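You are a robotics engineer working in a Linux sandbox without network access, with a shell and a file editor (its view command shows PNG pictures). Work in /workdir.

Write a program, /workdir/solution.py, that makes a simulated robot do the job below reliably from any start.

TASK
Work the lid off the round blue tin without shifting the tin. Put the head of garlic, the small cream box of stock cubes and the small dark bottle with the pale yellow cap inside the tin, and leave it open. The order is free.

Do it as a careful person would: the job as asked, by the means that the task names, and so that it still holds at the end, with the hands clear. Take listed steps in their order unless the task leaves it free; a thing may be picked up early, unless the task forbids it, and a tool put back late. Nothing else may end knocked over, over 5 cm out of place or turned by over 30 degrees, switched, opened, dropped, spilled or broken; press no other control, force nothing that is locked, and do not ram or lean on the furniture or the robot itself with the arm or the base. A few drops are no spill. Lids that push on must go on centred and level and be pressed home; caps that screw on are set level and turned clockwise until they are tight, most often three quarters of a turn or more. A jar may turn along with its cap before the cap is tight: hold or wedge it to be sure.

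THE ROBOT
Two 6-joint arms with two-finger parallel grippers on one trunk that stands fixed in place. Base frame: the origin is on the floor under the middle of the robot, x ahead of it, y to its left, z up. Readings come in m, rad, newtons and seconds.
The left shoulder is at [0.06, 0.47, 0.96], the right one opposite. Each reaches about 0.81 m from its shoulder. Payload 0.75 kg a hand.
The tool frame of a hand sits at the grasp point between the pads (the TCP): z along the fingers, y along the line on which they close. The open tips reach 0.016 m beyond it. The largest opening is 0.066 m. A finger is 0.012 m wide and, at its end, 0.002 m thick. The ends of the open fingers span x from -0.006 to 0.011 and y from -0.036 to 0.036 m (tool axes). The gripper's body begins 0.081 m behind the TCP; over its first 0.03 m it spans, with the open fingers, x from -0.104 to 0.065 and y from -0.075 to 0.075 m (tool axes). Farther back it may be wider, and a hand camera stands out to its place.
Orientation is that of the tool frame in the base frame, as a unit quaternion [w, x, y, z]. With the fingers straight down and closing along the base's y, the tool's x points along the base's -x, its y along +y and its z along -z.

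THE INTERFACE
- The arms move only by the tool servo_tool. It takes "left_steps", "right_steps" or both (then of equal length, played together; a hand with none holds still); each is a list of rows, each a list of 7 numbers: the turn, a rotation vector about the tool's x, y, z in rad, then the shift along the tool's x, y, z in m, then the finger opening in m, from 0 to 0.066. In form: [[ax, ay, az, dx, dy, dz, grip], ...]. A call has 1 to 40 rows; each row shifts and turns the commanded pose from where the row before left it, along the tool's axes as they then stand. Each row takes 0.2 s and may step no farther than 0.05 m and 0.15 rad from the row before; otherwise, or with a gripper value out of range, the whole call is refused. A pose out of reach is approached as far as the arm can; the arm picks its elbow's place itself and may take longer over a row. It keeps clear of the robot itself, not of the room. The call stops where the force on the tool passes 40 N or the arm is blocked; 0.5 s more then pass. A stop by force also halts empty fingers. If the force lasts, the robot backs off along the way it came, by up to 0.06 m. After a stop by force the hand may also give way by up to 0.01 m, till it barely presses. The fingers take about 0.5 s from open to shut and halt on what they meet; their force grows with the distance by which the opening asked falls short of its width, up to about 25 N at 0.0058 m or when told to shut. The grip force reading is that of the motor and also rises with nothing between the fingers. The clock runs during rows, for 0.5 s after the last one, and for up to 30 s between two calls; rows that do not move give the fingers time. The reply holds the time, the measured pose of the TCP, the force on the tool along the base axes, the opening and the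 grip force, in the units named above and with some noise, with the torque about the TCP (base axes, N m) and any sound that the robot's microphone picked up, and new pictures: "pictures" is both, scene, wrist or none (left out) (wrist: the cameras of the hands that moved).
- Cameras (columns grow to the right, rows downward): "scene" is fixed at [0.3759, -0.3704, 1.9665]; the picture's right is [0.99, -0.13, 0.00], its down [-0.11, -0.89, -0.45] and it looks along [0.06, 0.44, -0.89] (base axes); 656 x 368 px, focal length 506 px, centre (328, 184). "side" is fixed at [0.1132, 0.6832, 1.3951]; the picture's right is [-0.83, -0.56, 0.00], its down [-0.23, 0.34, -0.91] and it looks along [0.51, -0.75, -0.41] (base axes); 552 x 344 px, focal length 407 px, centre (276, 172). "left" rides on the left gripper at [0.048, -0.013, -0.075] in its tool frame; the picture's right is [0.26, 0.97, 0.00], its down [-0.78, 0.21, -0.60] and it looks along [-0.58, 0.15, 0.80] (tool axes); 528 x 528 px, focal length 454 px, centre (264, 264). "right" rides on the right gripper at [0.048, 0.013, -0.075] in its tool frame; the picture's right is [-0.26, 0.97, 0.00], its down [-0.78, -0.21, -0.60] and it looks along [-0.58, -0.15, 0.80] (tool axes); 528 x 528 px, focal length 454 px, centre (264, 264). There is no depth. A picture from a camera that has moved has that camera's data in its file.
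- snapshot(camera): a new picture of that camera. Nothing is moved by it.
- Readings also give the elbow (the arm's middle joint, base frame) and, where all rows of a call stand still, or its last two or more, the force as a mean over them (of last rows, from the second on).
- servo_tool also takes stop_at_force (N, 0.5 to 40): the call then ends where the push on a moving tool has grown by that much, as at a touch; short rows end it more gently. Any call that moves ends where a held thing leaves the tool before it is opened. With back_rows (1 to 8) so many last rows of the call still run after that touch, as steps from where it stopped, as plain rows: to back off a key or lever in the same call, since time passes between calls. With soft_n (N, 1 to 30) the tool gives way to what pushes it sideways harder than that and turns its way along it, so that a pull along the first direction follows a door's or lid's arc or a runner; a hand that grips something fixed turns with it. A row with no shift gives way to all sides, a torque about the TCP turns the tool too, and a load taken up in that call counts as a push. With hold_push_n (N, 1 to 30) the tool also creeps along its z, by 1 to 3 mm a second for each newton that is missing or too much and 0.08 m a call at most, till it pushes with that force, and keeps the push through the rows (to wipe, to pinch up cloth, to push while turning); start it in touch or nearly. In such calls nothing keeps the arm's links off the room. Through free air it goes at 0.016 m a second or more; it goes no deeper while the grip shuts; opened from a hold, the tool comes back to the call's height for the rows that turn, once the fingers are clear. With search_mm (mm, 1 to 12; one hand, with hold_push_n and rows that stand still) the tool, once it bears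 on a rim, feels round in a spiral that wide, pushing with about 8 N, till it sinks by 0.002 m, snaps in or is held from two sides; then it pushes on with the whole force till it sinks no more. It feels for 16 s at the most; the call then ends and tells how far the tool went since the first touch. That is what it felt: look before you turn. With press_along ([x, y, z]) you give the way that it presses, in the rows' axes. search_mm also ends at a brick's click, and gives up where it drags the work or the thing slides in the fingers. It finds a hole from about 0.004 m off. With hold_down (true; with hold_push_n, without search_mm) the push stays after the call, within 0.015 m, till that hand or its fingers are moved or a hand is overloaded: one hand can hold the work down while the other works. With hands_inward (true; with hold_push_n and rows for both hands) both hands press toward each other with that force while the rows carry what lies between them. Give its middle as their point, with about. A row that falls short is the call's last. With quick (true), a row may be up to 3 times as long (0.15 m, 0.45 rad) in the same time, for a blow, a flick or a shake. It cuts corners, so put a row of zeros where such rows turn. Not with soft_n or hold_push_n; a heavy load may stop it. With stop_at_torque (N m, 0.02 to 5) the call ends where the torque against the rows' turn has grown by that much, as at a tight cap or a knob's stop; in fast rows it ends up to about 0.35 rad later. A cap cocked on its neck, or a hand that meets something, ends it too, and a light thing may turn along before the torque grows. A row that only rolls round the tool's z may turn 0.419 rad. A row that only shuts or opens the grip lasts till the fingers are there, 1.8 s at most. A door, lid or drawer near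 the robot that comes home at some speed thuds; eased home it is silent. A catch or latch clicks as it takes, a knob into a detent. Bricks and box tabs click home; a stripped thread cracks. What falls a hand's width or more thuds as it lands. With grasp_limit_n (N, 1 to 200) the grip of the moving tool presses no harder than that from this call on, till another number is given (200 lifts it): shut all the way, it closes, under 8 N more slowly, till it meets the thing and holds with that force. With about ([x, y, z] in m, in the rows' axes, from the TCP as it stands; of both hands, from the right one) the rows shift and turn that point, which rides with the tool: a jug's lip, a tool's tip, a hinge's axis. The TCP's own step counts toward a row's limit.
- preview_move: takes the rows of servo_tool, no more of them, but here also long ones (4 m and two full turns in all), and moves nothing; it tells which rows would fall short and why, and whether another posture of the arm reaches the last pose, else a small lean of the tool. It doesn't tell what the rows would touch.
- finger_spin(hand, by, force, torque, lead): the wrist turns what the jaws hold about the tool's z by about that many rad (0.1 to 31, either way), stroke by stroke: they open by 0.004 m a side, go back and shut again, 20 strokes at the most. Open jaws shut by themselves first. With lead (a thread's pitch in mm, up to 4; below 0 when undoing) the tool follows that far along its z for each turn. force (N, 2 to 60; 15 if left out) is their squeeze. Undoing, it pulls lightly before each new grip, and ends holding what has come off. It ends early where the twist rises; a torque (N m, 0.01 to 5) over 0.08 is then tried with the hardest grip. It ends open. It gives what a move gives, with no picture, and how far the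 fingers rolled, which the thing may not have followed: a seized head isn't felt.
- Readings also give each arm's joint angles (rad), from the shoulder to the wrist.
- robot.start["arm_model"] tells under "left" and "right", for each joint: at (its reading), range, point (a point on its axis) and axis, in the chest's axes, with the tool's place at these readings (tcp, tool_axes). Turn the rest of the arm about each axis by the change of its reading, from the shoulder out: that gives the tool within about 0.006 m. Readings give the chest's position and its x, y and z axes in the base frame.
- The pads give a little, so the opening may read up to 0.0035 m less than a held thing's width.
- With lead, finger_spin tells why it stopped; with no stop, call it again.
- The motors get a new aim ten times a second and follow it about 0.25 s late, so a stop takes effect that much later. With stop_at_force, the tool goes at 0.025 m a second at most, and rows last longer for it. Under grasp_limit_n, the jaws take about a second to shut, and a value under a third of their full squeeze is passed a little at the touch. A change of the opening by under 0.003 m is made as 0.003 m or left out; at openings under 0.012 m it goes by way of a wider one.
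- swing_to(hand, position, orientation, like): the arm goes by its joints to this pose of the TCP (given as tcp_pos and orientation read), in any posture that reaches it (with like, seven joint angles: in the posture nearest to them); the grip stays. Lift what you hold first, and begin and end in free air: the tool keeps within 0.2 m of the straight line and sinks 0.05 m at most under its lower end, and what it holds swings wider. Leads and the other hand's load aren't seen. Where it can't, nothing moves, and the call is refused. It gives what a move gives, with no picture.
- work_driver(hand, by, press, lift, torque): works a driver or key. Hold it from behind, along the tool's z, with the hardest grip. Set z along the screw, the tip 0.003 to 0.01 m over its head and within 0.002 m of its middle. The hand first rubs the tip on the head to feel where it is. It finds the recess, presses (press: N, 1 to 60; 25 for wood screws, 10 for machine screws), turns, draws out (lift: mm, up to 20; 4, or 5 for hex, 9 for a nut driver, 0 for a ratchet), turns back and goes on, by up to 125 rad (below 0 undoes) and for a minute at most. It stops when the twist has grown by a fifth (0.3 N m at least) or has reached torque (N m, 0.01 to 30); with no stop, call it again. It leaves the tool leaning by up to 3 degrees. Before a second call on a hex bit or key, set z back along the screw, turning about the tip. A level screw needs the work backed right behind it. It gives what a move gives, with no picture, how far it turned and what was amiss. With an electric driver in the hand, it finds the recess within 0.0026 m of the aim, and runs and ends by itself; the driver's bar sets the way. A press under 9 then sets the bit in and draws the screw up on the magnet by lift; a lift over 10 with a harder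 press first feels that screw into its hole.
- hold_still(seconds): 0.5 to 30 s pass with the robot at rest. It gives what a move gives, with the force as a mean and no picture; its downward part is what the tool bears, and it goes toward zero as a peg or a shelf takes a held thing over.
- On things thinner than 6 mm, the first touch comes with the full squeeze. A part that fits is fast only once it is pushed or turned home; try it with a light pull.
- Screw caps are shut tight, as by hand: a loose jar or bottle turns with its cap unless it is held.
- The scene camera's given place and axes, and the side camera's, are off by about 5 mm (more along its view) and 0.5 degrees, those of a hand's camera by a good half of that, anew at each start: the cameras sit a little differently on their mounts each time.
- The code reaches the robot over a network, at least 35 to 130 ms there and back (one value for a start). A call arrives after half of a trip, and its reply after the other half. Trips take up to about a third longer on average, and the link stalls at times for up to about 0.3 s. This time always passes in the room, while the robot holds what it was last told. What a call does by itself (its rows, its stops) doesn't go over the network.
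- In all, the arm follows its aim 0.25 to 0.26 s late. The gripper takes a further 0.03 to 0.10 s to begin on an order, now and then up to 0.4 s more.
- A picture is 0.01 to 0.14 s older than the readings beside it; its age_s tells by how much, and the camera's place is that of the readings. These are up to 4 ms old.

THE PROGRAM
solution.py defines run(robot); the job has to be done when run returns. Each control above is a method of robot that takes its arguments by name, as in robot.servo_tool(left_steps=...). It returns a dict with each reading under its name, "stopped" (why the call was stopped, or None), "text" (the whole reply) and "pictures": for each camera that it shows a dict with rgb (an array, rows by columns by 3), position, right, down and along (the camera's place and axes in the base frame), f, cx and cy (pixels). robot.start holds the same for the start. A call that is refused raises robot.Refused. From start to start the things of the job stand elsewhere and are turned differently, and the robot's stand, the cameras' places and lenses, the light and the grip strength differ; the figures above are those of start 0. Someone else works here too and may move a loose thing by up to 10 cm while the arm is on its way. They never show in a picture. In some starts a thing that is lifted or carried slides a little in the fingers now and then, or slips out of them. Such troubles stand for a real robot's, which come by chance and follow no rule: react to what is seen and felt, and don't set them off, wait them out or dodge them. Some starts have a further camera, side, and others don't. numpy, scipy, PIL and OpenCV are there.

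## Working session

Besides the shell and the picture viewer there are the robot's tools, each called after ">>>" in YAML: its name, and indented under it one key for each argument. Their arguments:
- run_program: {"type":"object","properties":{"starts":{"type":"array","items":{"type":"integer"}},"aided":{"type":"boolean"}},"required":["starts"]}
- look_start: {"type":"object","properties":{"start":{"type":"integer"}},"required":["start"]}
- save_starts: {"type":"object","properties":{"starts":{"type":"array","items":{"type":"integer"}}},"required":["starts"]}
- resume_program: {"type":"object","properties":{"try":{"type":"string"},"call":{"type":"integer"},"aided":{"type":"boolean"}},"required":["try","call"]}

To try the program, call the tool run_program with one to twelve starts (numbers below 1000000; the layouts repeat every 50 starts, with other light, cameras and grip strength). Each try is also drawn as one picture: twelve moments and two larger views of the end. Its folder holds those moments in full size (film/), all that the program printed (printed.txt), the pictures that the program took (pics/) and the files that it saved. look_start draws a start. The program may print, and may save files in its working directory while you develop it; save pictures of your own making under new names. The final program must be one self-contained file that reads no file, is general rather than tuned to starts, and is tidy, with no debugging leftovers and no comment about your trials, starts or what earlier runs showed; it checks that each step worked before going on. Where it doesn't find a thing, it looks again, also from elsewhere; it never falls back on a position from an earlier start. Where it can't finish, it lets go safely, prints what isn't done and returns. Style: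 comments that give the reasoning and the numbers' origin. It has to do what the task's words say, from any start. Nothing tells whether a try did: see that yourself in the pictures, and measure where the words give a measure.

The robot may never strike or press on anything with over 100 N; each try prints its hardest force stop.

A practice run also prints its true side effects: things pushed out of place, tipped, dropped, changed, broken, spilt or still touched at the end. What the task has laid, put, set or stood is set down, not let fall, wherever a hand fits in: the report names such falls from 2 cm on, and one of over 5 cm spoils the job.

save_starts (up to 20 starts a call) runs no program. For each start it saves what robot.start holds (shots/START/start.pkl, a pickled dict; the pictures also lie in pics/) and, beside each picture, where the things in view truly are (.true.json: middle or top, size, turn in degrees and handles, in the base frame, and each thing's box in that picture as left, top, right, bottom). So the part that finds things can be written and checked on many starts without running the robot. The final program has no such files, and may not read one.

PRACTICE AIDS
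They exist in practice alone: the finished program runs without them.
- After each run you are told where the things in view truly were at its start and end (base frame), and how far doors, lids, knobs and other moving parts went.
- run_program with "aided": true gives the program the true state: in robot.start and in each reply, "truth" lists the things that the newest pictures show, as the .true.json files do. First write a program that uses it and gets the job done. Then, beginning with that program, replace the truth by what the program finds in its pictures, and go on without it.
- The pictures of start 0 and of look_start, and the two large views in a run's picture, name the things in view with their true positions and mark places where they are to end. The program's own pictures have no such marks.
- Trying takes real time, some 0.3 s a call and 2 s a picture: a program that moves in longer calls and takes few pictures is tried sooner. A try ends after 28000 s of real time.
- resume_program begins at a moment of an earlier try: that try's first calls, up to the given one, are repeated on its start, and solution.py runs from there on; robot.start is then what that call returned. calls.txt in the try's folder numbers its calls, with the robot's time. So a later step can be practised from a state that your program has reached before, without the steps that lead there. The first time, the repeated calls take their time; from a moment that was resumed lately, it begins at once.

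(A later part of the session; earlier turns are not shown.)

>>> run_program:
  starts: [40,41,42,43,44,45,46,47,48,49]

```text
start 40: the program ran to its end; ended at 325 s after 198 calls; force stops 0; side effects: none; picture: runs/040_start40/film.png
truly, at the start (base frame, m): biscuit tin middle [0.44, -0.02, 0.952], turned -90.0 degrees; bottle of vanilla essence middle [0.626, 0.087, 0.965], turned -112.0 degrees; head of garlic middle [0.315, -0.165, 0.933], turned -90.0 degrees; box of stock cubes middle [0.374, 0.185, 0.935], turned 116.0 degrees; lid middle [0.44, -0.02, 0.998], turned -90.0 degrees; rice cooker lever middle [0.483, -0.412, 0.974], slid to -0.0 (shut 0.0, open 0.016)
truly, at the end (base frame, m): biscuit tin middle [0.439, -0.02, 0.952], turned -90.0 degrees; bottle of vanilla essence middle [0.494, -0.002, 0.933], turned -151.0 degrees; head of garlic middle [0.421, -0.058, 0.937], turned -61.0 degrees; box of stock cubes middle [0.423, 0.007, 0.939], turned 115.0 degrees; rice cooker lever middle [0.483, -0.412, 0.974], slid to -0.0 (shut 0.0, open 0.016); lid middle [0.498, 0.423, 0.93], turned -44.0 degrees; rice cooker lid middle [0.64, -0.39, 1.135], turned -90.0 degrees; rice cooker pot middle [0.64, -0.39, 1.033], turned -90.0 degrees; rice cooker middle [0.634, -0.391, 1.005], turned -82.0 degrees
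truly, parts that move: rice cooker lever slides from 0 (shut) to 16 (open) mm: -0 at the start, -0 to -0 on the way, -0 at the end; third counter drawer slides from 0 (shut) to 370 (open) mm: 0 at the start, 0 to 0 on the way, 0 at the end; second counter drawer slides from 0 (shut) to 370 (open) mm: 0 at the start, 0 to 0 on the way, 0 at the end
Trouble with the box of stock cubes: the left arm stopped: the held thing left the tool.
Trouble with the small bottle: the left arm stopped: the held thing left the tool.
Done.

start 41: the program ran to its end; ended at 235 s after 154 calls; force stops 0; side effects: none; picture: runs/040_start41/film.png
truly, at the start (base frame, m): biscuit tin middle [0.44, -0.07, 0.952], turned -90.0 degrees; bottle of vanilla essence middle [0.669, 0.064, 0.965], turned -89.0 degrees; head of garlic middle [0.42, -0.36, 0.933], turned -132.0 degrees; box of stock cubes middle [0.387, 0.184, 0.935], turned -13.0 degrees; lid middle [0.44, -0.07, 0.998], turned -90.0 degrees
truly, at the end (base frame, m): biscuit tin middle [0.44, -0.07, 0.952], turned -90.0 degrees; bottle of vanilla essence middle [0.499, -0.074, 0.969], turned -83.0 degrees; head of garlic middle [0.412, -0.105, 0.936], turned -53.0 degrees; box of stock cubes middle [0.428, -0.037, 0.939], turned -66.0 degrees; rice cooker lever middle [0.483, -0.462, 0.974], slid to -0.0 (shut 0.0, open 0.016); lid middle [0.507, 0.411, 0.93], turned -52.0 degrees; rice cooker lid middle [0.64, -0.44, 1.135], turned -90.0 degrees; rice cooker pot middle [0.64, -0.44, 1.033], turned -90.0 degrees; rice cooker middle [0.634, -0.441, 1.005], turned -82.0 degrees
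truly, parts that move: rice cooker lever slides from 0 (shut) to 16 (open) mm: -0 at the start, -0 to -0 on the way, -0 at the end; third counter drawer slides from 0 (shut) to 370 (open) mm: 0 at the start, 0 to 0 on the way, 0 at the end; second counter drawer slides from 0 (shut) to 370 (open) mm: 0 at the start, 0 to 0 on the way, 0 at the end
Trouble with the head of garlic: the head of garlic is no longer where it was seen.
Done.

start 42: the program ran to its end; ended at 209 s after 140 calls; force stops 0; side effects: none; picture: runs/040_start42/film.png
truly, at the start (base frame, m): biscuit tin middle [0.44, 0.03, 0.952], turned -90.0 degrees; bottle of vanilla essence middle [0.629, 0.24, 0.965], turned 50.0 degrees; head of garlic middle [0.409, -0.143, 0.933], turned 134.0 degrees; box of stock cubes middle [0.536, 0.231, 0.935], turned -46.0 degrees; rice cooker lever middle [0.483, -0.362, 0.974], slid to -0.0 (shut 0.0, open 0.016); lid middle [0.44, 0.03, 0.998], turned -90.0 degrees; rice cooker lid middle [0.64, -0.34, 1.135], turned -90.0 degrees; rice cooker pot middle [0.64, -0.34, 1.033], turned -90.0 degrees; rice cooker middle [0.634, -0.341, 1.005], turned -82.0 degrees
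truly, at the end (base frame, m): biscuit tin middle [0.438, 0.027, 0.952], turned -90.0 degrees; bottle of vanilla essence middle [0.495, 0.033, 0.969], turned 38.0 degrees; head of garlic middle [0.423, -0.004, 0.937], turned 154.0 degrees; box of stock cubes middle [0.424, 0.057, 0.939], turned -61.0 degrees; rice cooker lever middle [0.483, -0.362, 0.974], slid to -0.0 (shut 0.0, open 0.016); lid middle [0.497, 0.481, 0.93], turned -38.0 degrees; rice cooker lid middle [0.64, -0.34, 1.135], turned -90.0 degrees; rice cooker pot middle [0.64, -0.34, 1.033], turned -90.0 degrees; rice cooker middle [0.634, -0.341, 1.005], turned -82.0 degrees
truly, parts that move: rice cooker lever slides from 0 (shut) to 16 (open) mm: -0 at the start, -0 to -0 on the way, -0 at the end; third counter drawer slides from 0 (shut) to 370 (open) mm: 0 at the start, 0 to 0 on the way, 0 at the end; second counter drawer slides from 0 (shut) to 370 (open) mm: 0 at the start, 0 to 0 on the way, 0 at the end; first counter drawer slides from 0 (shut) to 370 (open) mm: 0 at the start, 0 to 0 on the way, 0 at the end; fourth counter drawer slides from 0 (shut) to 370 (open) mm: 0 at the start, 0 to 0 on the way, 0 at the end
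Done.

start 43: the program ran to its end; ended at 235 s after 148 calls; force stops 0; side effects: none; picture: runs/040_start43/film.png
truly, at the start (base frame, m): biscuit tin middle [0.49, 0.03, 0.952], turned -90.0 degrees; bottle of vanilla essence middle [0.692, 0.138, 0.965], turned 88.0 degrees; head of garlic middle [0.392, -0.166, 0.933], turned 43.0 degrees; box of stock cubes middle [0.463, 0.306, 0.935], turned -101.0 degrees; lid middle [0.49, 0.03, 0.998], turned -90.0 degrees; rice cooker lever middle [0.533, -0.362, 0.974], slid to -0.0 (shut 0.0, open 0.016); rice cooker lid middle [0.69, -0.34, 1.135], turned -90.0 degrees; rice cooker pot middle [0.69, -0.34, 1.033], turned -90.0 degrees; rice cooker middle [0.684, -0.341, 1.005], turned -82.0 degrees
truly, at the end (base frame, m): biscuit tin middle [0.491, 0.032, 0.952], turned -90.0 degrees; bottle of vanilla essence middle [0.545, 0.045, 0.969], turned 103.0 degrees; head of garlic middle [0.531, -0.025, 0.937], turned 39.0 degrees; box of stock cubes middle [0.478, 0.061, 0.939], turned -66.0 degrees; rice cooker lever middle [0.533, -0.362, 0.974], slid to -0.0 (shut 0.0, open 0.016); lid middle [0.547, 0.553, 0.93], turned -35.0 degrees
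truly, parts that move: rice cooker lever slides from 0 (shut) to 16 (open) mm: -0 at the start, -0 to -0 on the way, -0 at the end; third counter drawer slides from 0 (shut) to 370 (open) mm: 0 at the start, 0 to 0 on the way, 0 at the end; fourth counter drawer slides from 0 (shut) to 370 (open) mm: 0 at the start, 0 to 0 on the way, 0 at the end
Done.

start 44: the program ran to its end; ended at 224 s after 143 calls; force stops 0; side effects: none; picture: runs/040_start44/film.png
truly, at the start (base frame, m): biscuit tin middle [0.44, 0.03, 0.952], turned -90.0 degrees; bottle of vanilla essence middle [0.591, 0.239, 0.965], turned -76.0 degrees; head of garlic middle [0.389, -0.162, 0.933], turned 14.0 degrees; box of stock cubes middle [0.322, 0.176, 0.935], turned 154.0 degrees; lid middle [0.44, 0.03, 0.998], turned -90.0 degrees; rice cooker lever middle [0.483, -0.362, 0.974], slid to -0.0 (shut 0.0, open 0.016); rice cooker lid middle [0.64, -0.34, 1.135], turned -90.0 degrees; rice cooker pot middle [0.64, -0.34, 1.033], turned -90.0 degrees; rice cooker middle [0.634, -0.341, 1.005], turned -82.0 degrees
truly, at the end (base frame, m): biscuit tin middle [0.44, 0.031, 0.952], turned -90.0 degrees; bottle of vanilla essence middle [0.499, 0.028, 0.969], turned -76.0 degrees; head of garlic middle [0.459, -0.022, 0.937], turned -27.0 degrees; box of stock cubes middle [0.427, 0.061, 0.939], turned 120.0 degrees; rice cooker lever middle [0.483, -0.362, 0.974], slid to -0.0 (shut 0.0, open 0.016); lid middle [0.505, 0.457, 0.93], turned -41.0 degrees; rice cooker lid middle [0.64, -0.34, 1.135], turned -90.0 degrees; rice cooker pot middle [0.64, -0.34, 1.033], turned -90.0 degrees; rice cooker middle [0.634, -0.341, 1.005], turned -82.0 degrees
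truly, parts that move: rice cooker lever slides from 0 (shut) to 16 (open) mm: -0 at the start, -0 to -0 on the way, -0 at the end; third counter drawer slides from 0 (shut) to 370 (open) mm: 0 at the start, 0 to 0 on the way, 0 at the end; second counter drawer slides from 0 (shut) to 370 (open) mm: 0 at the start, 0 to 0 on the way, 0 at the end; fourth counter drawer slides from 0 (shut) to 370 (open) mm: 0 at the start, 0 to 0 on the way, 0 at the end
Done.

start 45: the program ran to its end; ended at 251 s after 163 calls; force stops 0; side effects: none; picture: runs/040_start45/film.png
truly, at the start (base frame, m): biscuit tin middle [0.44, 0.03, 0.952], turned -90.0 degrees; bottle of vanilla essence middle [0.598, 0.068, 0.965], turned -55.0 degrees; head of garlic middle [0.345, -0.19, 0.933], turned -29.0 degrees; box of stock cubes middle [0.518, 0.306, 0.935], turned 171.0 degrees; lid middle [0.44, 0.03, 0.998], turned -90.0 degrees; rice cooker lever middle [0.483, -0.362, 0.974], slid to -0.0 (shut 0.0, open 0.016); rice cooker lid middle [0.64, -0.34, 1.135], turned -90.0 degrees; rice cooker pot middle [0.64, -0.34, 1.033], turned -90.0 degrees; rice cooker middle [0.634, -0.341, 1.005], turned -82.0 degrees
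truly, at the end (base frame, m): biscuit tin middle [0.44, 0.031, 0.952], turned -90.0 degrees; bottle of vanilla essence middle [0.501, 0.029, 0.969], turned -47.0 degrees; head of garlic middle [0.454, -0.025, 0.937], turned -52.0 degrees; box of stock cubes middle [0.429, 0.059, 0.939], turned 120.0 degrees; rice cooker lever middle [0.483, -0.362, 0.974], slid to -0.0 (shut 0.0, open 0.016); lid middle [0.502, 0.546, 0.93], turned -31.0 degrees; rice cooker lid middle [0.64, -0.34, 1.135], turned -90.0 degrees; rice cooker pot middle [0.64, -0.34, 1.033], turned -90.0 degrees; rice cooker middle [0.634, -0.341, 1.005], turned -82.0 degrees
truly, parts that move: rice cooker lever slides from 0 (shut) to 16 (open) mm: -0 at the start, -0 to -0 on the way, -0 at the end; third counter drawer slides from 0 (shut) to 370 (open) mm: 0 at the start, 0 to 0 on the way, 0 at the end; fourth counter drawer slides from 0 (shut) to 370 (open) mm: 0 at the start, 0 to 0 on the way, 0 at the end
Trouble with the box of stock cubes: the fingers shut to 1 mm, not on the box of stock cubes.
Done.

start 46: the program ran to its end; ended at 328 s after 211 calls; force stops 0; side effects: none; picture: runs/040_start46/film.png
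truly, at the start (base frame, m): biscuit tin middle [0.54, 0.08, 0.952], turned -90.0 degrees; bottle of vanilla essence middle [0.782, 0.285, 0.965], turned -103.0 degrees; head of garlic middle [0.522, -0.175, 0.933], turned -90.0 degrees; box of stock cubes middle [0.524, 0.223, 0.935], turned 3.0 degrees; lid middle [0.54, 0.08, 0.998], turned -90.0 degrees; rice cooker lever middle [0.583, -0.312, 0.974], slid to -0.0 (shut 0.0, open 0.016)
truly, at the end (base frame, m): biscuit tin middle [0.541, 0.082, 0.952], turned -90.0 degrees; bottle of vanilla essence middle [0.543, 0.018, 0.969], turned -164.0 degrees; head of garlic middle [0.584, 0.052, 0.936], turned -5.0 degrees; box of stock cubes middle [0.532, 0.099, 0.939], turned -37.0 degrees; lid middle [0.602, 0.465, 0.929], turned -52.0 degrees; rice cooker lever middle [0.583, -0.312, 0.974], slid to -0.0 (shut 0.0, open 0.016)
truly, parts that move: rice cooker lever slides from 0 (shut) to 16 (open) mm: -0 at the start, -0 to -0 on the way, -0 at the end; third counter drawer slides from 0 (shut) to 370 (open) mm: 0 at the start, 0 to 0 on the way, 0 at the end; fourth counter drawer slides from 0 (shut) to 370 (open) mm: 0 at the start, 0 to 0 on the way, 0 at the end
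Trouble with the head of garlic: the right arm stopped: the held thing left the tool.
Trouble with the head of garlic: the left arm stopped: the held thing left the tool.
Done.

start 47: the program ran to its end; ended at 312 s after 193 calls; force stops 0; side effects: none; picture: runs/040_start47/film.png
truly, at the start (base frame, m): biscuit tin middle [0.49, 0.03, 0.952], turned -90.0 degrees; bottle of vanilla essence middle [0.679, 0.139, 0.965], turned 80.0 degrees; head of garlic middle [0.537, -0.118, 0.933], turned -33.0 degrees; box of stock cubes middle [0.555, 0.191, 0.935], turned 103.0 degrees; lid middle [0.49, 0.03, 0.998], turned -90.0 degrees; rice cooker lever middle [0.533, -0.362, 0.974], slid to -0.0 (shut 0.0, open 0.016); rice cooker lid middle [0.69, -0.34, 1.135], turned -90.0 degrees; rice cooker pot middle [0.69, -0.34, 1.033], turned -90.0 degrees; rice cooker middle [0.684, -0.341, 1.005], turned -82.0 degrees
truly, at the end (base frame, m): biscuit tin middle [0.49, 0.03, 0.952], turned -90.0 degrees; bottle of vanilla essence middle [0.472, -0.011, 0.969], turned 59.0 degrees; head of garlic middle [0.525, -0.004, 0.937], turned -71.0 degrees; box of stock cubes middle [0.487, 0.051, 0.939], turned 134.0 degrees; rice cooker lever middle [0.533, -0.362, 0.974], slid to -0.0 (shut 0.0, open 0.016); lid middle [0.56, 0.447, 0.93], turned -47.0 degrees
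truly, parts that move: rice cooker lever slides from 0 (shut) to 16 (open) mm: -0 at the start, -0 to -0 on the way, -0 at the end; third counter drawer slides from 0 (shut) to 370 (open) mm: 0 at the start, 0 to 0 on the way, 0 at the end; fourth counter drawer slides from 0 (shut) to 370 (open) mm: 0 at the start, 0 to 0 on the way, 0 at the end
Trouble with the box of stock cubes: the fingers shut to 0 mm, not on the box of stock cubes.
Done.

start 48: the program ran to its end; ended at 500 s after 329 calls; force stops 0; side effects: none; picture: runs/040_start48/film.png
truly, at the start (base frame, m): biscuit tin middle [0.44, -0.02, 0.952], turned -90.0 degrees; bottle of vanilla essence middle [0.684, 0.086, 0.965], turned 73.0 degrees; head of garlic middle [0.358, -0.224, 0.933], turned 25.0 degrees; box of stock cubes middle [0.488, 0.206, 0.935], turned -154.0 degrees; lid middle [0.44, -0.02, 0.998], turned -90.0 degrees
truly, at the end (base frame, m): biscuit tin middle [0.441, -0.019, 0.952], turned -90.0 degrees; bottle of vanilla essence middle [0.491, -0.049, 0.969], turned 82.0 degrees; head of garlic middle [0.346, -0.316, 0.933], turned 17.0 degrees; box of stock cubes middle [0.433, 0.002, 0.939], turned 129.0 degrees; lid middle [0.499, 0.463, 0.93], turned -40.0 degrees; rice cooker lid middle [0.64, -0.39, 1.135], turned -90.0 degrees; rice cooker pot middle [0.64, -0.39, 1.033], turned -90.0 degrees; rice cooker middle [0.634, -0.391, 1.005], turned -82.0 degrees
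truly, parts that move: rice cooker lever slides from 0 (shut) to 16 (open) mm: -0 at the start, -0 to -0 on the way, -0 at the end; third counter drawer slides from 0 (shut) to 370 (open) mm: 0 at the start, 0 to 0 on the way, 0 at the end; left sliding window slides from 0 (shut) to 800 (open) mm: 0 at the start, 0 to 0 on the way, 0 at the end
Trouble with the head of garlic: the head of garlic is no longer where it was seen.
Trouble with the head of garlic: it is nowhere to be seen.
Trouble with the head of garlic: the fingers shut to 0 mm, not on the head of garlic.
Trouble with the head of garlic: it is nowhere to be seen.
Trouble with the head of garlic: it is nowhere to be seen.
Trouble with the head of garlic: it is nowhere to be seen.
Not done: the head of garlic is not in the tin.

start 49: the program ran to its end; ended at 210 s after 145 calls; force stops 0; side effects: none; picture: runs/040_start49/film.png
truly, at the start (base frame, m): biscuit tin middle [0.44, 0.08, 0.952], turned -90.0 degrees; bottle of vanilla essence middle [0.656, 0.263, 0.965], turned -150.0 degrees; head of garlic middle [0.314, -0.091, 0.933], turned -41.0 degrees; box of stock cubes middle [0.553, 0.232, 0.935], turned 151.0 degrees; lid middle [0.44, 0.08, 0.998], turned -90.0 degrees; rice cooker lever middle [0.483, -0.312, 0.974], slid to -0.0 (shut 0.0, open 0.016); rice cooker lid middle [0.64, -0.29, 1.135], turned -90.0 degrees; rice cooker pot middle [0.64, -0.29, 1.033], turned -90.0 degrees; rice cooker middle [0.634, -0.291, 1.005], turned -82.0 degrees; cumin jar middle [0.68, 0.12, 0.955], turned -75.0 degrees
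truly, at the end (base frame, m): biscuit tin middle [0.44, 0.08, 0.952], turned -90.0 degrees; bottle of vanilla essence middle [0.505, 0.077, 0.969], turned -163.0 degrees; head of garlic middle [0.447, 0.041, 0.937], turned -58.0 degrees; box of stock cubes middle [0.427, 0.112, 0.939], turned 124.0 degrees; lid middle [0.503, 0.475, 0.929], turned -44.0 degrees; rice cooker lever middle [0.483, -0.312, 0.974], slid to -0.0 (shut 0.0, open 0.016); rice cooker lid middle [0.64, -0.29, 1.135], turned -90.0 degrees
truly, parts that move: rice cooker lever slides from 0 (shut) to 16 (open) mm: -0 at the start, -0 to -0 on the way, -0 at the end; third counter drawer slides from 0 (shut) to 370 (open) mm: 0 at the start, 0 to 0 on the way, 0 at the end; fourth counter drawer slides from 0 (shut) to 370 (open) mm: 0 at the start, 0 to 0 on the way, 0 at the end
Done.
```

```bash
cd /workdir && ls runs/040_start48/pics | grep png | tr '\n' ' '; echo; cat runs/040_start48/calls.txt | cut -c1-150 | sed -n 85,200p; cat src/c_vision.py
```

```text
000_left.png 000_right.png 000_scene.png 000_side.png 003_scene.png 005_right.png 008_right.png 010_right.png 014_left.png 017_left.png 019_left.png 022_scene.png 023_scene.png 024_scene.png 026_left.png 029_left.png 063_scene.png 066_left.png 068_left.png 071_left.png 104_left.png 106_scene.png 108_right.png 110_right.png 113_right.png 115_scene.png 117_left.png 119_left.png 121_left.png 124_left.png 126_left.png 130_right.png 133_left.png 135_left.png 137_left.png 141_right.png 143_right.png 145_right.png 149_left.png 151_left.png 153_left.png 155_left.png 158_left.png 160_left.png 162_scene.png 164_left.png 166_left.png 168_left.png 171_left.png 173_left.png 175_left.png 177_left.png 179_left.png 182_left.png 184_left.png 186_left.png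 188_left.png 191_right.png 194_right.png 197_left.png 199_left.png 202_left.png 212_scene.png 214_left.png 216_left.png 218_left.png 249_left.png 251_scene.png 253_left.png 256_right.png 259_left.png 262_left.png 264_left.png 266_left.png 269_right.png 271_right.png 273_right.png 275_right.png 277_right.png 280_scene.png 282_left.png 284_left.png 286_left.png 288_left.png 290_left.png 292_left.png 294_left.png 297_left.png 300_right.png 303_left.png 305_left.png 307_left.png 311_right.png 313_right.png 315_right.png 317_right.png 319_right.png 321_scene.png 323_left.png 325_left.png 327_left.png 329_left.png 331_left.png 334_right.png 338_left.png 340_left.png 342_left.png 345_right.png 347_right.png 350_left.png 352_left.png 354_left.png 357_left.png 359_left.png 361_left.png 363_left.png 365_left.png 367_left.png 369_scene.png 
85 137.8 s servo_tool
86 137.9 s snapshot
87 142.8 s servo_tool
88 143.0 s snapshot
89 144.8 s servo_tool
90 145.0 s snapshot
91 148.1 s servo_tool
92 148.2 s snapshot
93 152.5 s servo_tool
94 152.6 s snapshot
95 156.0 s servo_tool
96 156.1 s snapshot
97 157.4 s servo_tool
98 157.5 s snapshot
99 160.0 s servo_tool
100 160.1 s snapshot
101 162.6 s servo_tool
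102 162.7 s snapshot
103 165.1 s servo_tool
104 165.2 s snapshot
105 169.7 s servo_tool
106 172.7 s servo_tool
107 172.8 s snapshot
108 175.9 s servo_tool
109 177.7 s servo_tool
110 177.8 s snapshot
111 179.6 s servo_tool
112 179.8 s snapshot
113 181.4 s servo_tool
114 181.5 s snapshot
115 184.7 s servo_tool
116 186.9 s servo_tool
117 187.2 s snapshot
118 189.0 s servo_tool
119 189.1 s snapshot
120 191.8 s servo_tool
121 191.9 s snapshot
122 194.9 s servo_tool
123 198.8 s servo_tool
124 198.9 s snapshot
125 201.0 s servo_tool
126 201.1 s snapshot
127 202.2 s servo_tool
128 202.3 s snapshot
129 204.6 s servo_tool
130 204.7 s snapshot
131 207.2 s servo_tool
132 207.2 s snapshot
133 209.7 s servo_tool
134 209.8 s snapshot
135 213.5 s servo_tool
136 213.6 s snapshot
137 217.4 s servo_tool
138 217.6 s snapshot
139 220.0 s servo_tool
140 220.1 s snapshot
141 222.6 s servo_tool
142 222.7 s snapshot
143 225.4 s servo_tool
144 225.5 s snapshot
145 228.2 s servo_tool
146 228.3 s snapshot
147 229.6 s servo_tool
148 229.7 s snapshot
149 232.2 s servo_tool
150 232.3 s snapshot
151 234.7 s servo_tool
152 234.8 s snapshot
153 237.3 s servo_tool
154 237.4 s snapshot
155 240.5 s servo_tool
156 240.6 s snapshot
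157 242.4 s servo_tool
158 242.5 s snapshot
159 244.1 s servo_tool
160 244.2 s snapshot
161 247.5 s servo_tool
162 249.7 s servo_tool
163 249.8 s snapshot
164 251.7 s servo_tool
165 251.8 s snapshot
166 255.2 s servo_tool
167 258.8 s servo_tool
168 258.9 s snapshot
169 261.2 s servo_tool
170 261.3 s snapshot
171 264.8 s servo_tool
172 264.9 s snapshot
173 266.0 s servo_tool
174 268.2 s servo_tool
175 270.2 s servo_tool
176 274.5 s servo_tool
177 275.5 s servo_tool
178 276.9 s servo_tool
179 278.9 s servo_tool
180 283.5 s servo_tool
181 283.6 s snapshot
182 287.6 s servo_tool
183 287.7 s snapshot
184 289.8 s servo_tool
185 289.9 s snapshot
186 292.8 s servo_tool
187 292.9 s snapshot
188 294.9 s servo_tool
189 297.2 s servo_tool
190 299.5 s servo_tool
191 300.7 s servo_tool
192 303.1 s servo_tool
193 305.6 s servo_tool
194 306.6 s servo_tool
195 307.8 s servo_tool
196 309.0 s servo_tool
197 310.3 s servo_tool
198 311.7 s servo_tool
199 313.5 s servo_tool
200 314.6 s servo_tool
# ------------------------------------------------------------------------------ the pictures

# The outline of an open finger's end in tool axes, and the wider part behind it.
FINGER = np.array([[0.0168, 0.0572, -0.030], [0.0088, 0.0333, 0.016],
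                   [-0.0014, 0.0333, 0.016], [-0.0175, 0.0377, -0.030]])
FINGER_ROOT = np.array([[0.026, 0.060, -0.050], [0.026, 0.039, -0.050],
                        [-0.030, 0.039, -0.058], [-0.030, 0.060, -0.058]])


def blur(image, sigma):
    return cv2.GaussianBlur(image, (0, 0), sigma)


class View:
    """A picture with its camera. Colours are kept as logarithms, so that shade only changes
    the light and a colour cast only adds a constant to the two tints."""

    def __init__(self, picture):
        self.rgb = picture["rgb"]
        self.eye = np.array(picture["position"], float)
        self.axes = np.array([picture["right"], picture["down"], picture["along"]], float)
        self.f = picture["f"]
        self.centre = np.array([picture["cx"], picture["cy"]]) - 0.5
        self.smooth = blur(self.rgb.astype(np.float32), 0.8)
        logs = np.log(self.smooth + 6)
        self.red = logs[..., 0] - logs[..., 1]
        self.yellow = logs[..., 1] - logs[..., 2]
        self.warm = self.red + self.yellow
        # Light is counted from that of the beige counter, which fills much of any picture.
        beige = logs[..., 0][(self.warm > 0.1) & (self.warm < 0.5)]
        usual = float(np.percentile(beige if beige.size > 1000 else logs, 70))
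        self.light = logs[..., 0] - usual
        self.white = logs[..., 2] - np.abs(self.yellow) - usual
        self.free = np.ones(self.light.shape, np.float32)

    def project(self, points):
        local = (np.asarray(points) - self.eye) @ self.axes.T
        return self.centre + self.f * local[..., :2] / np.maximum(local[..., 2:], 1e-3)

    def ray(self, pixels):
        d = (np.asarray(pixels, float) - self.centre) / self.f
        d = d @ self.axes[:2] + self.axes[2]
        return d / np.linalg.norm(d, axis=-1, keepdims=True)

    def on_level(self, pixels, z):
        d = self.ray(pixels)
        return self.eye + d * (z - self.eye[2]) / np.minimum(d[..., 2:], -1e-3)

    def sample(self, image, pixels):
        """Values of an image at the pixels; zero outside the picture."""
        flat = np.asarray(pixels, np.float32).reshape(-1, 2)
        rows = np.pad(flat, ((0, -len(flat) % 1024), (0, 0))).reshape(-1, 1024, 2)
        values = cv2.remap(image, rows, None, cv2.INTER_LINEAR).ravel()
        return values[:len(flat)].reshape(pixels.shape[:-1])

    def at(self, image, points):
        """Values of an image at points in space; NaN where they are out of sight."""
        pixels = self.project(points)
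        return np.where(self.sample(self.free, pixels) > 0.99, self.sample(image, pixels), np.nan)

    def halo(self, centres, radius, count=12):
        """A ring round each centre, square to the line of sight: the outline of a ball."""
        sight = centres - self.eye
        across = np.cross(sight, self.axes[0])
        across /= np.linalg.norm(across, axis=-1, keepdims=True)
        other = np.cross(sight, across) / np.linalg.norm(sight, axis=-1, keepdims=True)
        a = np.arange(count)[:, None] * 2 * np.pi / count
        ring = np.cos(a) * across[:, None] + np.sin(a) * other[:, None]
        return centres[:, None] + radius * ring

    def error(self, point):
        """The covariance of a place found at a known height. Across the view it is good to a
        hundredth of the distance; along it, 5 mm in height count the more the flatter it is."""
        line = point - self.eye
        ahead = line[:2] / (np.linalg.norm(line[:2]) + 1e-9)
        across = 0.01 * np.linalg.norm(line)
        along = across + 0.005 * np.linalg.norm(line[:2]) / abs(line[2])
        return np.eye(2) * across ** 2 + np.outer(ahead, ahead) * (along ** 2 - across ** 2)

    def hide(self, points, margin=2):
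        hull = cv2.convexHull(np.clip(self.project(points), -4000, 4000).astype(np.int32))
        cv2.fillConvexPoly(self.free, hull, 0)
        cv2.polylines(self.free, [hull], True, 0, 2 * margin + 1)

    def hide_fingers(self, width):
        self.free[:] = 1
        finger = np.vstack([FINGER, FINGER_ROOT]) + [0, (width - OPEN) / 2, 0]
        for side in (1, -1):
            self.hide(self.hand[0] + (finger * [1, side, 1]) @ self.hand[1].T)


def share(values, low, high):
    """How far the values have come from low to high, on average. Hidden ones count as 0.3."""
    return np.nan_to_num(ramp(values, low, high), nan=0.3).mean(axis=-1)


def rings(profile, n=48):
    """Points on a body of revolution, from its (radius, height) pairs."""
    a = np.arange(n) * 2 * np.pi / n
    return np.vstack([np.c_[r * np.cos(a), r * np.sin(a), np.full(n, z)] for r, z in profile])


def along_line(view, pos, axes, corners, spacing=4.0):
    """Evenly spread points on a line of the body, with their outward normals in the picture."""
    px = view.project(pos + corners @ axes.T)
    length = np.r_[0, np.cumsum(np.linalg.norm(np.diff(px, axis=0), axis=1))]
    count = int(np.clip(length[-1] / spacing, 24, 240))
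    at = (np.arange(count) + 0.5) * length[-1] / count
    k = np.clip(np.searchsorted(length, at) - 1, 0, len(px) - 2)
    part = ((at - length[k]) / (length[k + 1] - length[k] + 1e-9))[:, None]
    d = px[k + 1] - px[k]
    d /= np.linalg.norm(d, axis=1, keepdims=True) + 1e-9
    return corners[k] + part * (corners[k + 1] - corners[k]), np.c_[d[:, 1], -d[:, 0]]


def silhouette(body):
    """The outline of a convex body, as a function of the view and the body's pose."""
    def outline(view, pos, axes):
        px = view.project(pos + body @ axes.T).astype(np.float32)
        hull = cv2.convexHull(px, returnPoints=False).ravel()
        return along_line(view, pos, axes, body[np.r_[hull, hull[0]]])
    return outline


def finger_outline(view, pos, axes):
    parts = [along_line(view, pos, axes, line, 3) for line in (FINGER[::-1], FINGER * [1, -1, 1])]
    return np.vstack([p[0] for p in parts]), np.vstack([p[1] for p in parts])


def find_edges(view, feature, px, normals, reach):
    """Along each normal: how far off the steepest fall of the feature lies, and how deep it is."""
    side = int(np.clip(reach / 3, 2, 5))
    steps = np.arange(-reach - side, reach + side + 1)
    lines = px[:, None] + steps[None, :, None] * normals[:, None]
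    kernel = np.r_[np.arange(1, side + 1), 0, -np.arange(side, 0, -1)].astype(np.float32)
    kernel /= kernel[:side].sum()
    free = cv2.erode(view.sample(view.free, lines), np.ones((1, len(kernel))))[:, side:-side] > 0.99
    fall = cv2.filter2D(view.sample(feature, lines), -1, kernel[None])[:, side:-side] * free
    best = np.argmax(fall * (1 - 0.3 * (steps[side:-side] / reach) ** 2), axis=1)
    i, k = np.arange(len(px)), np.clip(best, 1, 2 * reach - 1)
    a, b, c = fall[i, k - 1], fall[i, k], fall[i, k + 1]
    fine = np.clip(0.5 * (a - c) / np.minimum(a - 2 * b + c, -1e-6), -1, 1)
    return k + fine - reach, fall[i, best], free[:, reach]


class Fit:
    """Moves an outline onto the edges of a feature image that is high inside the thing.

    spread says how far the pose may be off (three shifts, three turns); the search narrows
    through reaches (pixels); a fall of the feature by step counts as a full edge.
    """

    def __init__(self, view, feature, outline, pos, axes, spread, reaches, step=0.3):
        spread, x = np.asarray(spread, float), np.zeros(6)

        def pose(x):
            return pos + x[:3] * spread[:3], turn(x[3:] * spread[3:]) @ axes

        def pixels(x):
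            p, r = pose(x)
            return view.project(p + points @ r.T)

        def across(x):
            return (pixels(x) * normals).sum(axis=1)

        for reach in reaches:
            points, normals = outline(view, *pose(x))
            off, fall, seen = find_edges(view, feature, pixels(x), normals, reach)
            edges = pixels(x) + off[:, None] * normals
            goal, trust = across(x) + off, ramp(fall, 0.3 * step, step)
            for scale in np.geomspace(reach, max(1.0, reach / 6), 5):
                now = across(x)
                slope = np.stack([(across(x + 1e-3 * e) - now) / 1e-3 for e in np.eye(6)], axis=1)
                weight = trust / (1 + ((goal - now) / scale) ** 2) ** 2 / (2.0 + scale) ** 2
                x = x + np.linalg.solve(slope.T @ (slope * weight[:, None]) + np.eye(6),
                                        slope.T @ (weight * (goal - now)) - x)
        hit = trust * (np.abs(goal - across(x)) < 2.5) * seen
        self.pos, self.axes = pose(x)
        self.quality = hit.sum() / max(seen.sum(), 1)
        self.seen = seen.mean()
        self.edges = edges[hit > 0.2]


LID_OUTLINE = silhouette(rings([(LID_RADIUS, 0.0)], 96))
TIN_OUTLINE = silhouette(rings([(TIN_RADIUS, 0.0), (TIN_RADIUS, COUNTER - RIM)], 96))


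def reaches_for(view, centre, distance):
    """Search widths in pixels, from what the distance makes at the centre down to a few."""
    first = distance * view.f / np.linalg.norm(centre - view.eye)
    return np.geomspace(np.clip(first, 6, 70), 4, 6).round().astype(int).tolist() + [4]


def fit_lid(view, centre, spread=0.03, rise=0.03, tip=0.06):
    """The edge of the lid's top. The walls get less light and are under half as blue."""
    blue = view.smooth[..., 2] - view.smooth[..., 0]
    top = blue[(view.yellow < -0.3) & (view.free > 0)]
    feature = np.clip(blue / max(np.percentile(top, 70) if top.size else 0, 40), 0.15, 1.0)
    return Fit(view, feature.astype(np.float32), LID_OUTLINE, centre, np.eye(3),
               [spread, spread, rise, tip, tip, 0], reaches_for(view, centre, 1.4 * spread))


def fit_tin(view, centre):
    """The open tin's outline: blue outside and grey inside, it is colder than the counter."""
    return Fit(view, ramp(view.warm, 0.2, -0.1), TIN_OUTLINE, centre, np.eye(3),
               [0.01, 0.01, 0, 0, 0, 0], reaches_for(view, centre, 0.02))


def find_tin(view, centre):
    """The middle of the open tin's rim: at the centre, else up to 12 cm off; or None."""
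    dx, dy = grid(*[np.arange(-0.12, 0.121, 0.02)] * 2)
    for k in np.argsort(np.hypot(dx, dy)):
        fit = fit_tin(view, centre + [dx[k], dy[k], 0.0])
        if fit.quality > 0.75:
            return fit.pos
    return None


def blueness(view, centres):
    """How much of a lid-sized disc round each centre has the lid's blue. Its tint is 0.35 even
    where the picture is washed out, and no other patch of that size has over 0.15."""
    disc = np.asarray(centres)[..., None, :] + rings([(0.03, 0), (0.06, 0), (0.085, 0)], 12)
    return share(-view.at(view.yellow, disc), 0.15, 0.3)


def find_lid(view, z):
    """The middle of the lid's top, taken to lie at height z; None if it is not in view."""
    x, y = grid(np.arange(0.25, 0.85, 0.01), np.arange(-0.7, 0.8, 0.01))
    centres = np.c_[x, y, np.full(len(x), z)]
    score = blueness(view, centres)
    if score.max() < 0.7:
        return None
    middle = centres[score > score.max() - 0.02].mean(axis=0)
    fit = fit_lid(view, middle, spread=0.02, rise=0.0, tip=0.0)
    return fit.pos if fit.quality > 0.4 else middle


def bare(view, points):
    """Whether the picture shows plain counter or steel at the points: no deep colour or dark."""
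    plain = ((view.light > -1.3) & (np.abs(view.red - 0.04) < 0.16)
             & (np.abs(view.yellow - 0.07) < 0.18))
    return view.at(blur(plain.astype(np.float32), 2), points) > 0.5


def find_eye_error(views):
    """The camera sits up to 3 mm off its given place; the fingertips in its pictures show it."""
    found = []
    for view in views:
        view.free[:] = 1
        dark = 1 - ramp(np.log(view.smooth.max(axis=2) + 6), 4.1, 4.9)
        fit = Fit(view, dark, finger_outline, *view.hand, [0.004] * 3 + [0] * 3, (40, 30, 16, 8, 4))
        if fit.quality > 0.6:
            found.append((fit.pos - view.hand[0]) @ view.hand[1])
    return np.median(found, axis=0) if found else np.zeros(3)


def calibrate(arm, views, centre):
    """Find the joint offsets with which all views show the lid level and at the given centre."""
    sights = []
    for view in views:
        fit = fit_lid(view, centre)
        if fit.quality > 0.45 and fit.seen > 0.4:
            sights.append((view, fit.edges))
    if len(sights) < 3:
        return False
    # Expected sizes: 2 to 3 degrees a joint, and the scene camera's error for the centre.
    spread = np.array([0.02, 0.015, 0.015, 0.045, 0.03, 0.045, 0.012, 0.012, 0.004])

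    def misses(x):
        arm.offset, arm.shift = np.split(x * spread, [6])
        parts = [x]
        for view, edges in sights:
            arm.place(view)
            out = view.on_level(edges, centre[2]) - centre
            out /= np.linalg.norm(out, axis=1, keepdims=True)
            rim = centre + LID_RADIUS * out
            tangent = view.project(rim + 0.001 * np.cross(UP, out)) - view.project(rim)
            normal = tangent[:, ::-1] * [1, -1] / np.linalg.norm(tangent, axis=1, keepdims=True)
            # The points of one outline err together: a view counts as six of one pixel each.
            off = ((edges - view.project(rim)) * normal).sum(axis=1)
            parts.append(off * np.sqrt(6 / len(edges)))
        return np.concatenate(parts)

    best = least_squares(misses, np.r_[arm.offset, arm.shift] / spread).x
    # The last call of misses() also leaves the arm with the best values.
    pixels_off = np.sqrt(np.sum(misses(best)[9:] ** 2) / (6 * len(sights)))
    return pixels_off < 4.0
```

View /workdir/runs/040_start48/film.png

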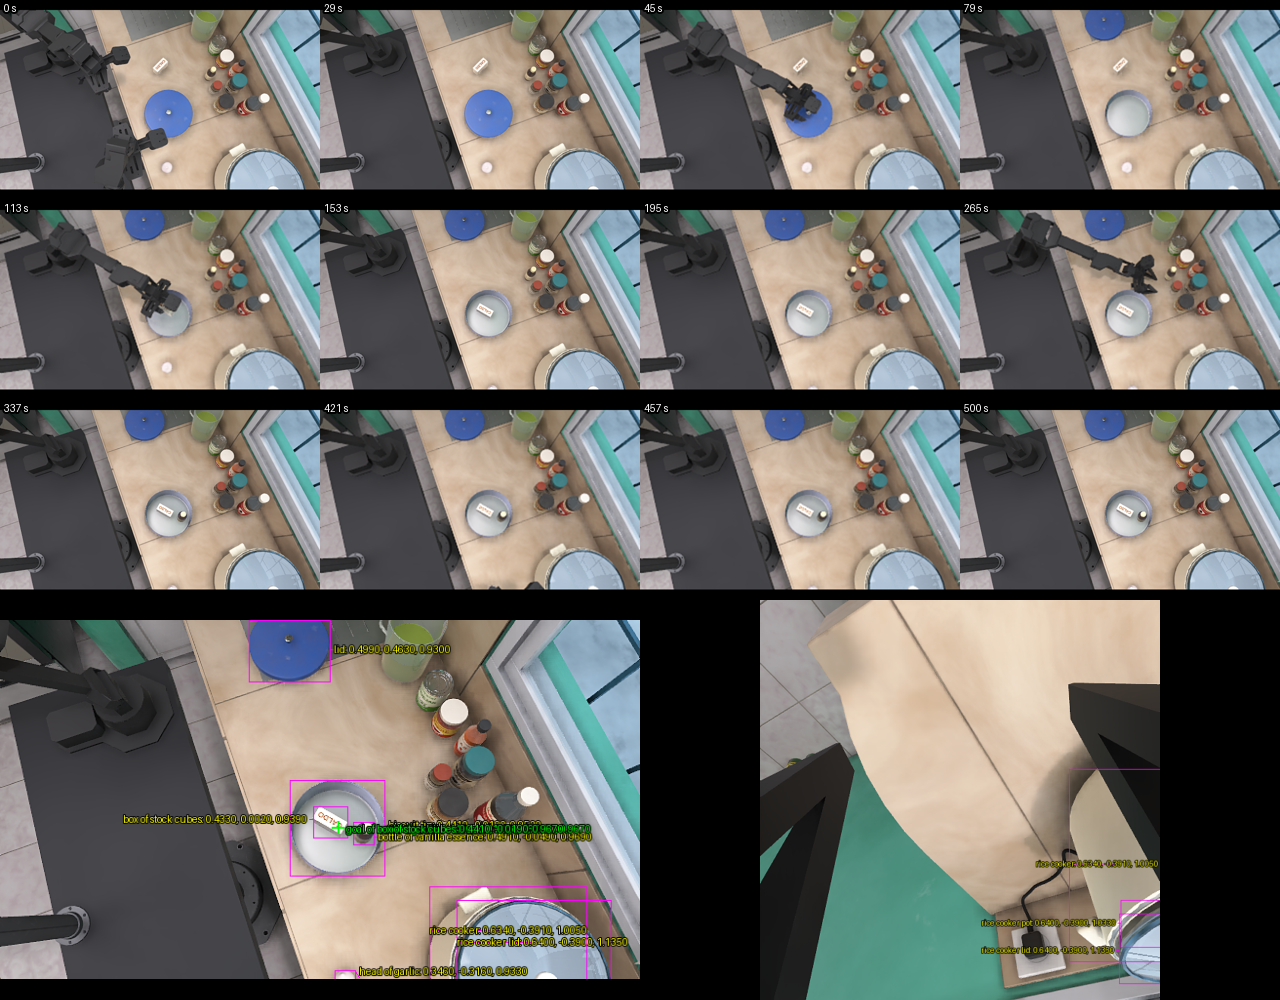

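```bash
cd /workdir && python - <<'E'
from PIL import Image, ImageDraw
fs=['108_right','110_right','113_right','130_right','141_right','143_right','145_right','191_right','194_right','256_right','269_right','271_right']
W=Image.new('RGB',(4*400,3*400))
for i,f in enumerate(fs):
    im=Image.open(f'runs/040_start48/pics/{f}.png').convert('RGB').resize((400,400))
    ImageDraw.Draw(im).text((4,4),f,fill=(255,255,0))
    W.paste(im,(i%4*400,i//4*400))
W.save('dev/m.png')
E
sed -n 140,330p src/c_things.py
```

```text
    def solid(self):
        return Solid(self.pos, 0.0, self.pos[2] + self.height, self.half[:2], self.heading)

    def grasps(self, reach, tilt, depth):
        flip, sway, ahead = grid([0, np.pi], self.sways, [0, 0.008, -0.008, 0.016])
        heading = self.heading + flip
        axes = about(2, heading) @ about(0, sway) @ tool_axes(0.0, tilt)
        point = (self.pos + about(2, self.heading) @ self.handle() - depth * UP
                 + ahead[:, None] * about(2, heading)[..., 0])
        aside = 1 - np.cos(heading - reach.heading(self.pos))
        return point - axes @ [0.002, 0, 0.007], axes, 8 * np.abs(sway) + aside + 20 * np.abs(ahead)


class Box(Bar):
    half, period = (0.035, 0.015, 0.025), np.pi
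    squeeze, depths = 12, ((0.008, 0.0), (0.0, 1.5))
    slot, slot_cost = np.radians(115), 40.0

    def handle(self):
        return (self.height - 0.008) * UP

    @classmethod
    def match(cls, view, pos, heading, inside):
        """The top face: a white oblong, with letters along its middle. All four sides have to
        show, and no white may lie farther out, or part of a larger face would pass for it."""
        steps = np.linspace(-0.8, 0.8, 4)
        edge = np.array([[x, y, 1] for y in (-1, 1) for x in steps]
                        + [[x, y, 1] for x in (-1, 1) for y in steps])
        inner, *outer = (placed(edge * cls.half + out * np.trunc(edge) * [1, 1, 0], pos, heading)
                         for out in (-0.0035, 0.0035, 0.009, 0.016))
        fall = view.at(view.white, inner) - np.fmax.reduce(view.at(view.white, np.array(outer)))
        sides = share(fall.reshape(-1, 4, 4), 0.02, 0.2)
        middle = placed([[x, 0, 1] * cls.half for x in np.linspace(-0.6, 0.6, 12)], pos, heading)
        letters = share(np.abs(np.diff(view.at(view.white, middle))), 0.02, 0.1)
        score = 0.7 * sides.mean(axis=1) + 0.3 * sides.min(axis=1)
        score *= (0.7 + 0.3 * ramp(letters, 0.05, 0.4)) * coloured(view, inner, 0.06, 0.05, 0.2)
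        return score if inside else score * on_counter(view, outer[-1])


class FlatBox(Box):
    half, doubt = (0.035, 0.025, 0.015), 0.03
    depths = ((0.002, 0.0),)


class TallBox(Box):
    half, doubt = (0.025, 0.015, 0.035), 0.08


class Bottle(Thing):
    """Upright it is taken by its cap, which stays above the tin's rim when it is set down."""

    height, radius, width, squeeze, release = 0.055, 0.019, 0.021, 200, 0.042
    hull = rings([(0.019, z) for z in np.linspace(-0.055, 0.02, 5)]
                 + [(0.0105, 0.038), (0.0105, 0.055)], 10)
    openings = ((0.048, 0.0),)
    slot, tilts, crowding = 0.0, np.arange(0.3, 1.4, 0.05), 60.0
    tips, tip_cost = (0.0, -0.05, 0.05), 23.0

    @classmethod
    def match(cls, view, pos, heading, inside):
        """A pale yellow cap over dark contents; close by and aslant also the label's edges."""
        cap, contents = pos + 0.049 * UP, pos + 0.018 * UP
        pale, dark, around = (view.at(view.light, view.halo(*ring))
                              for ring in ((cap, 0.0075), (contents, 0.013), (contents, 0.025)))
        score = pale_cap(view, cap) * ramp(share(pale - dark, 0.3, 0.7), 0.1, 0.6)
        score *= 0.4 + 0.6 * ramp(share(around - dark, 0.1, 0.5), 0.1, 0.6)

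        toward = view.eye - pos
        facing = np.arctan2(toward[:, 1], toward[:, 0])

        def band(z):
            arc = [0.019 * level(a) + z * UP for a in np.linspace(-0.8, 0.8, 7)]
            return view.at(view.light, placed(arc, pos, facing))

        label = share(band(0.006) - band(0.014), 0.1, 0.6)
        if not inside:
            label = (label + share(band(-0.032) - band(-0.042), 0.1, 0.6)) / 2
        shown = ramp(apart(view.eye, pos) / np.abs(toward[:, 2]), 0.25, 0.6) * (toward[:, 2] < 0.5)
        return score * (1 - 0.5 * shown * ramp(label, 0.7, 0.1))

    def grasps(self, reach, tilt, depth):
        aside = np.arange(-0.8, 0.81, 0.1)
        axes = tool_axes(reach.heading(self.pos) + aside, tilt)
        return self.pos + 0.046 * UP - axes @ [0.002, 0, 0.002], axes, 0.5 * aside ** 2


class LyingBottle(Bar):
    """The bottle after a fall. It is taken round its label and laid into the tin."""

    half, hull = (0.055, 0.019, 0.019), Bottle.hull @ about(1, np.pi / 2).T
    period, doubt = 2 * np.pi, 0.15
    squeeze, slot, slot_cost = 200, 0.0, 5.0
    tilts, sways = np.arange(0.0, 1.15, 0.1), np.arange(-0.9, 0.91, 0.05)
    tips, tip_cost, hovers = np.arange(0.3, -0.76, -0.15), 4.0, (0.0, 0.008, 0.015, 0.025)
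    asides = np.arange(-1.2, 1.21, 0.2)

    def handle(self):
        return np.array([-0.012, 0.0, 0.002])

    def grasps(self, reach, tilt, depth):
        """Far off and across the reach, it takes a hand that leans well to the side. That stops
        where its lower fingertip meets the counter, and is no use short of the bottle's axis."""
        pos, axes, cost = super().grasps(reach, tilt, depth)
        lowest = carried(hand_points(self.width + 0.006), pos, axes)[..., 2].min(axis=1)
        short = np.maximum(COUNTER - lowest, 0) / -axes[:, 2, 2]
        cost = cost + 300 * short + HOPELESS * (short > 0.01)
        return pos - short[:, None] * axes[..., 2], axes, cost

    def resting(self, axes):
        """It is round, so the hand may turn about its axis till the jaws are level."""
        sway = np.arctan(axes[2, 1] / (axes[:, 1] @ level(self.heading + np.pi / 2)))
        return turn(-sway * level(self.heading)) @ axes

    @classmethod
    def match(cls, view, pos, heading, inside):
        """From foot to cap: dark, light label, dark, and the pale yellow cap. The stripes have
        to run right across the side that faces the camera, and the dark foot to end there."""
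        axis = about(2, heading)[..., 0]
        side = np.cross(axis, view.eye - pos)
        side /= np.linalg.norm(side, axis=1, keepdims=True)
        front = np.cross(side, axis)

        def light(x, radius=0.019, angles=(-0.85, -0.3, 0.3, 0.85)):
            out = np.cos(angles)[:, None] * front[:, None] + np.sin(angles)[:, None] * side[:, None]
            return view.at(view.light, (pos + x * axis)[:, None] + radius * out)

        # The contents lie 2 mm inside the glass; the label's upper end has some dark print.
        foot, band = light(-0.048, 0.017), light(0.016, 0.017)
        stripes = light(-0.031) - foot, np.fmax(light(0.005), light(-0.002)) - band
        lines = share(np.stack(stripes, axis=-1), 0.15, 0.6)
        beside = share(light(-0.048, 0.026, (-1.6, -1.5, 1.5, 1.6)) - foot, 0.15, 0.6)
        score = 0.6 * lines.mean(axis=1) + 0.25 * lines.min(axis=1) + 0.15 * beside
        score *= ramp(pale_cap(view, pos + 0.048 * axis), 0.1, 0.7)
        ring = placed(rings([(1.0, 0.0)], 14) * [0.075, 0.04, 0.0], pos, heading)
        return score if inside else score * on_counter(view, ring)


# The box needs the most room and goes first. The bottle stands above the rim and goes last.
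KINDS = {"box of stock cubes": (Box, FlatBox, TallBox),
         "head of garlic": (Garlic,),
         "small bottle": (Bottle, LyingBottle)}


def search(view, shape, around, radius, floor=COUNTER, count=4):
    """The places within radius that look most like the shape, best first."""
    inside = floor == TIN_FLOOR
    steps = np.arange(-radius, radius + 1e-6, 0.005 if radius > 0.02 else 0.003)
    dx, dy = grid(steps, steps)
    pos = at_height(around, floor + shape.height) + np.c_[dx, dy, 0 * dx]
    # Only what lies before the robot and within 0.8 m of a shoulder can be fetched.
    near = np.minimum(*(apart(pos, shoulder) for shoulder in SHOULDER.values())) < 0.8
    pos = pos[(np.hypot(dx, dy) <= radius) & (pos[:, 0] > 0.22) & near]
    if not len(pos):
        return []
    headings = np.radians(np.arange(0, max(round(np.degrees(shape.period)), 1), 15))
    scores = np.array([shape.match(view, pos, np.full(len(pos), heading), inside)
                       for heading in headings])
    left, found = scores.max(axis=0), []
    fine = np.arange(-0.006, 0.0061, 0.0015)
    dx, dy, twist = grid(fine, fine, np.arange(-0.2, 0.21, 0.05) if shape.period else [0.0])
    while len(found) < count and left.max() > 0.15:
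        k = np.argmax(left)
        middle, heading = pos[k], headings[np.argmax(scores[:, k])]
        left[apart(pos, middle) < 0.03] = 0
        # The score is flat within a few millimetres of the true place: take that flat's middle.
        for _ in range(2):
            trial = middle + np.c_[dx, dy, 0 * dx]
            score = shape.match(view, trial, heading + twist, inside)
            weight = np.exp((score - score.max()) / 0.04)
            middle = np.average(trial, axis=0, weights=weight)
            heading += np.average(twist, weights=weight)
        found.append(shape(middle, heading, score.max() - shape.doubt, view.error(middle)))
    return sorted(found, key=lambda thing: -thing.score)


def find(view, shapes, around, radius, least, floor=COUNTER):
    """Sightings of any of the shapes that score at least so much, best first."""
    found = [thing for shape in shapes for thing in search(view, shape, around, radius, floor)]
    return sorted((thing for thing in found if thing.score >= least), key=lambda t: -t.score)
```

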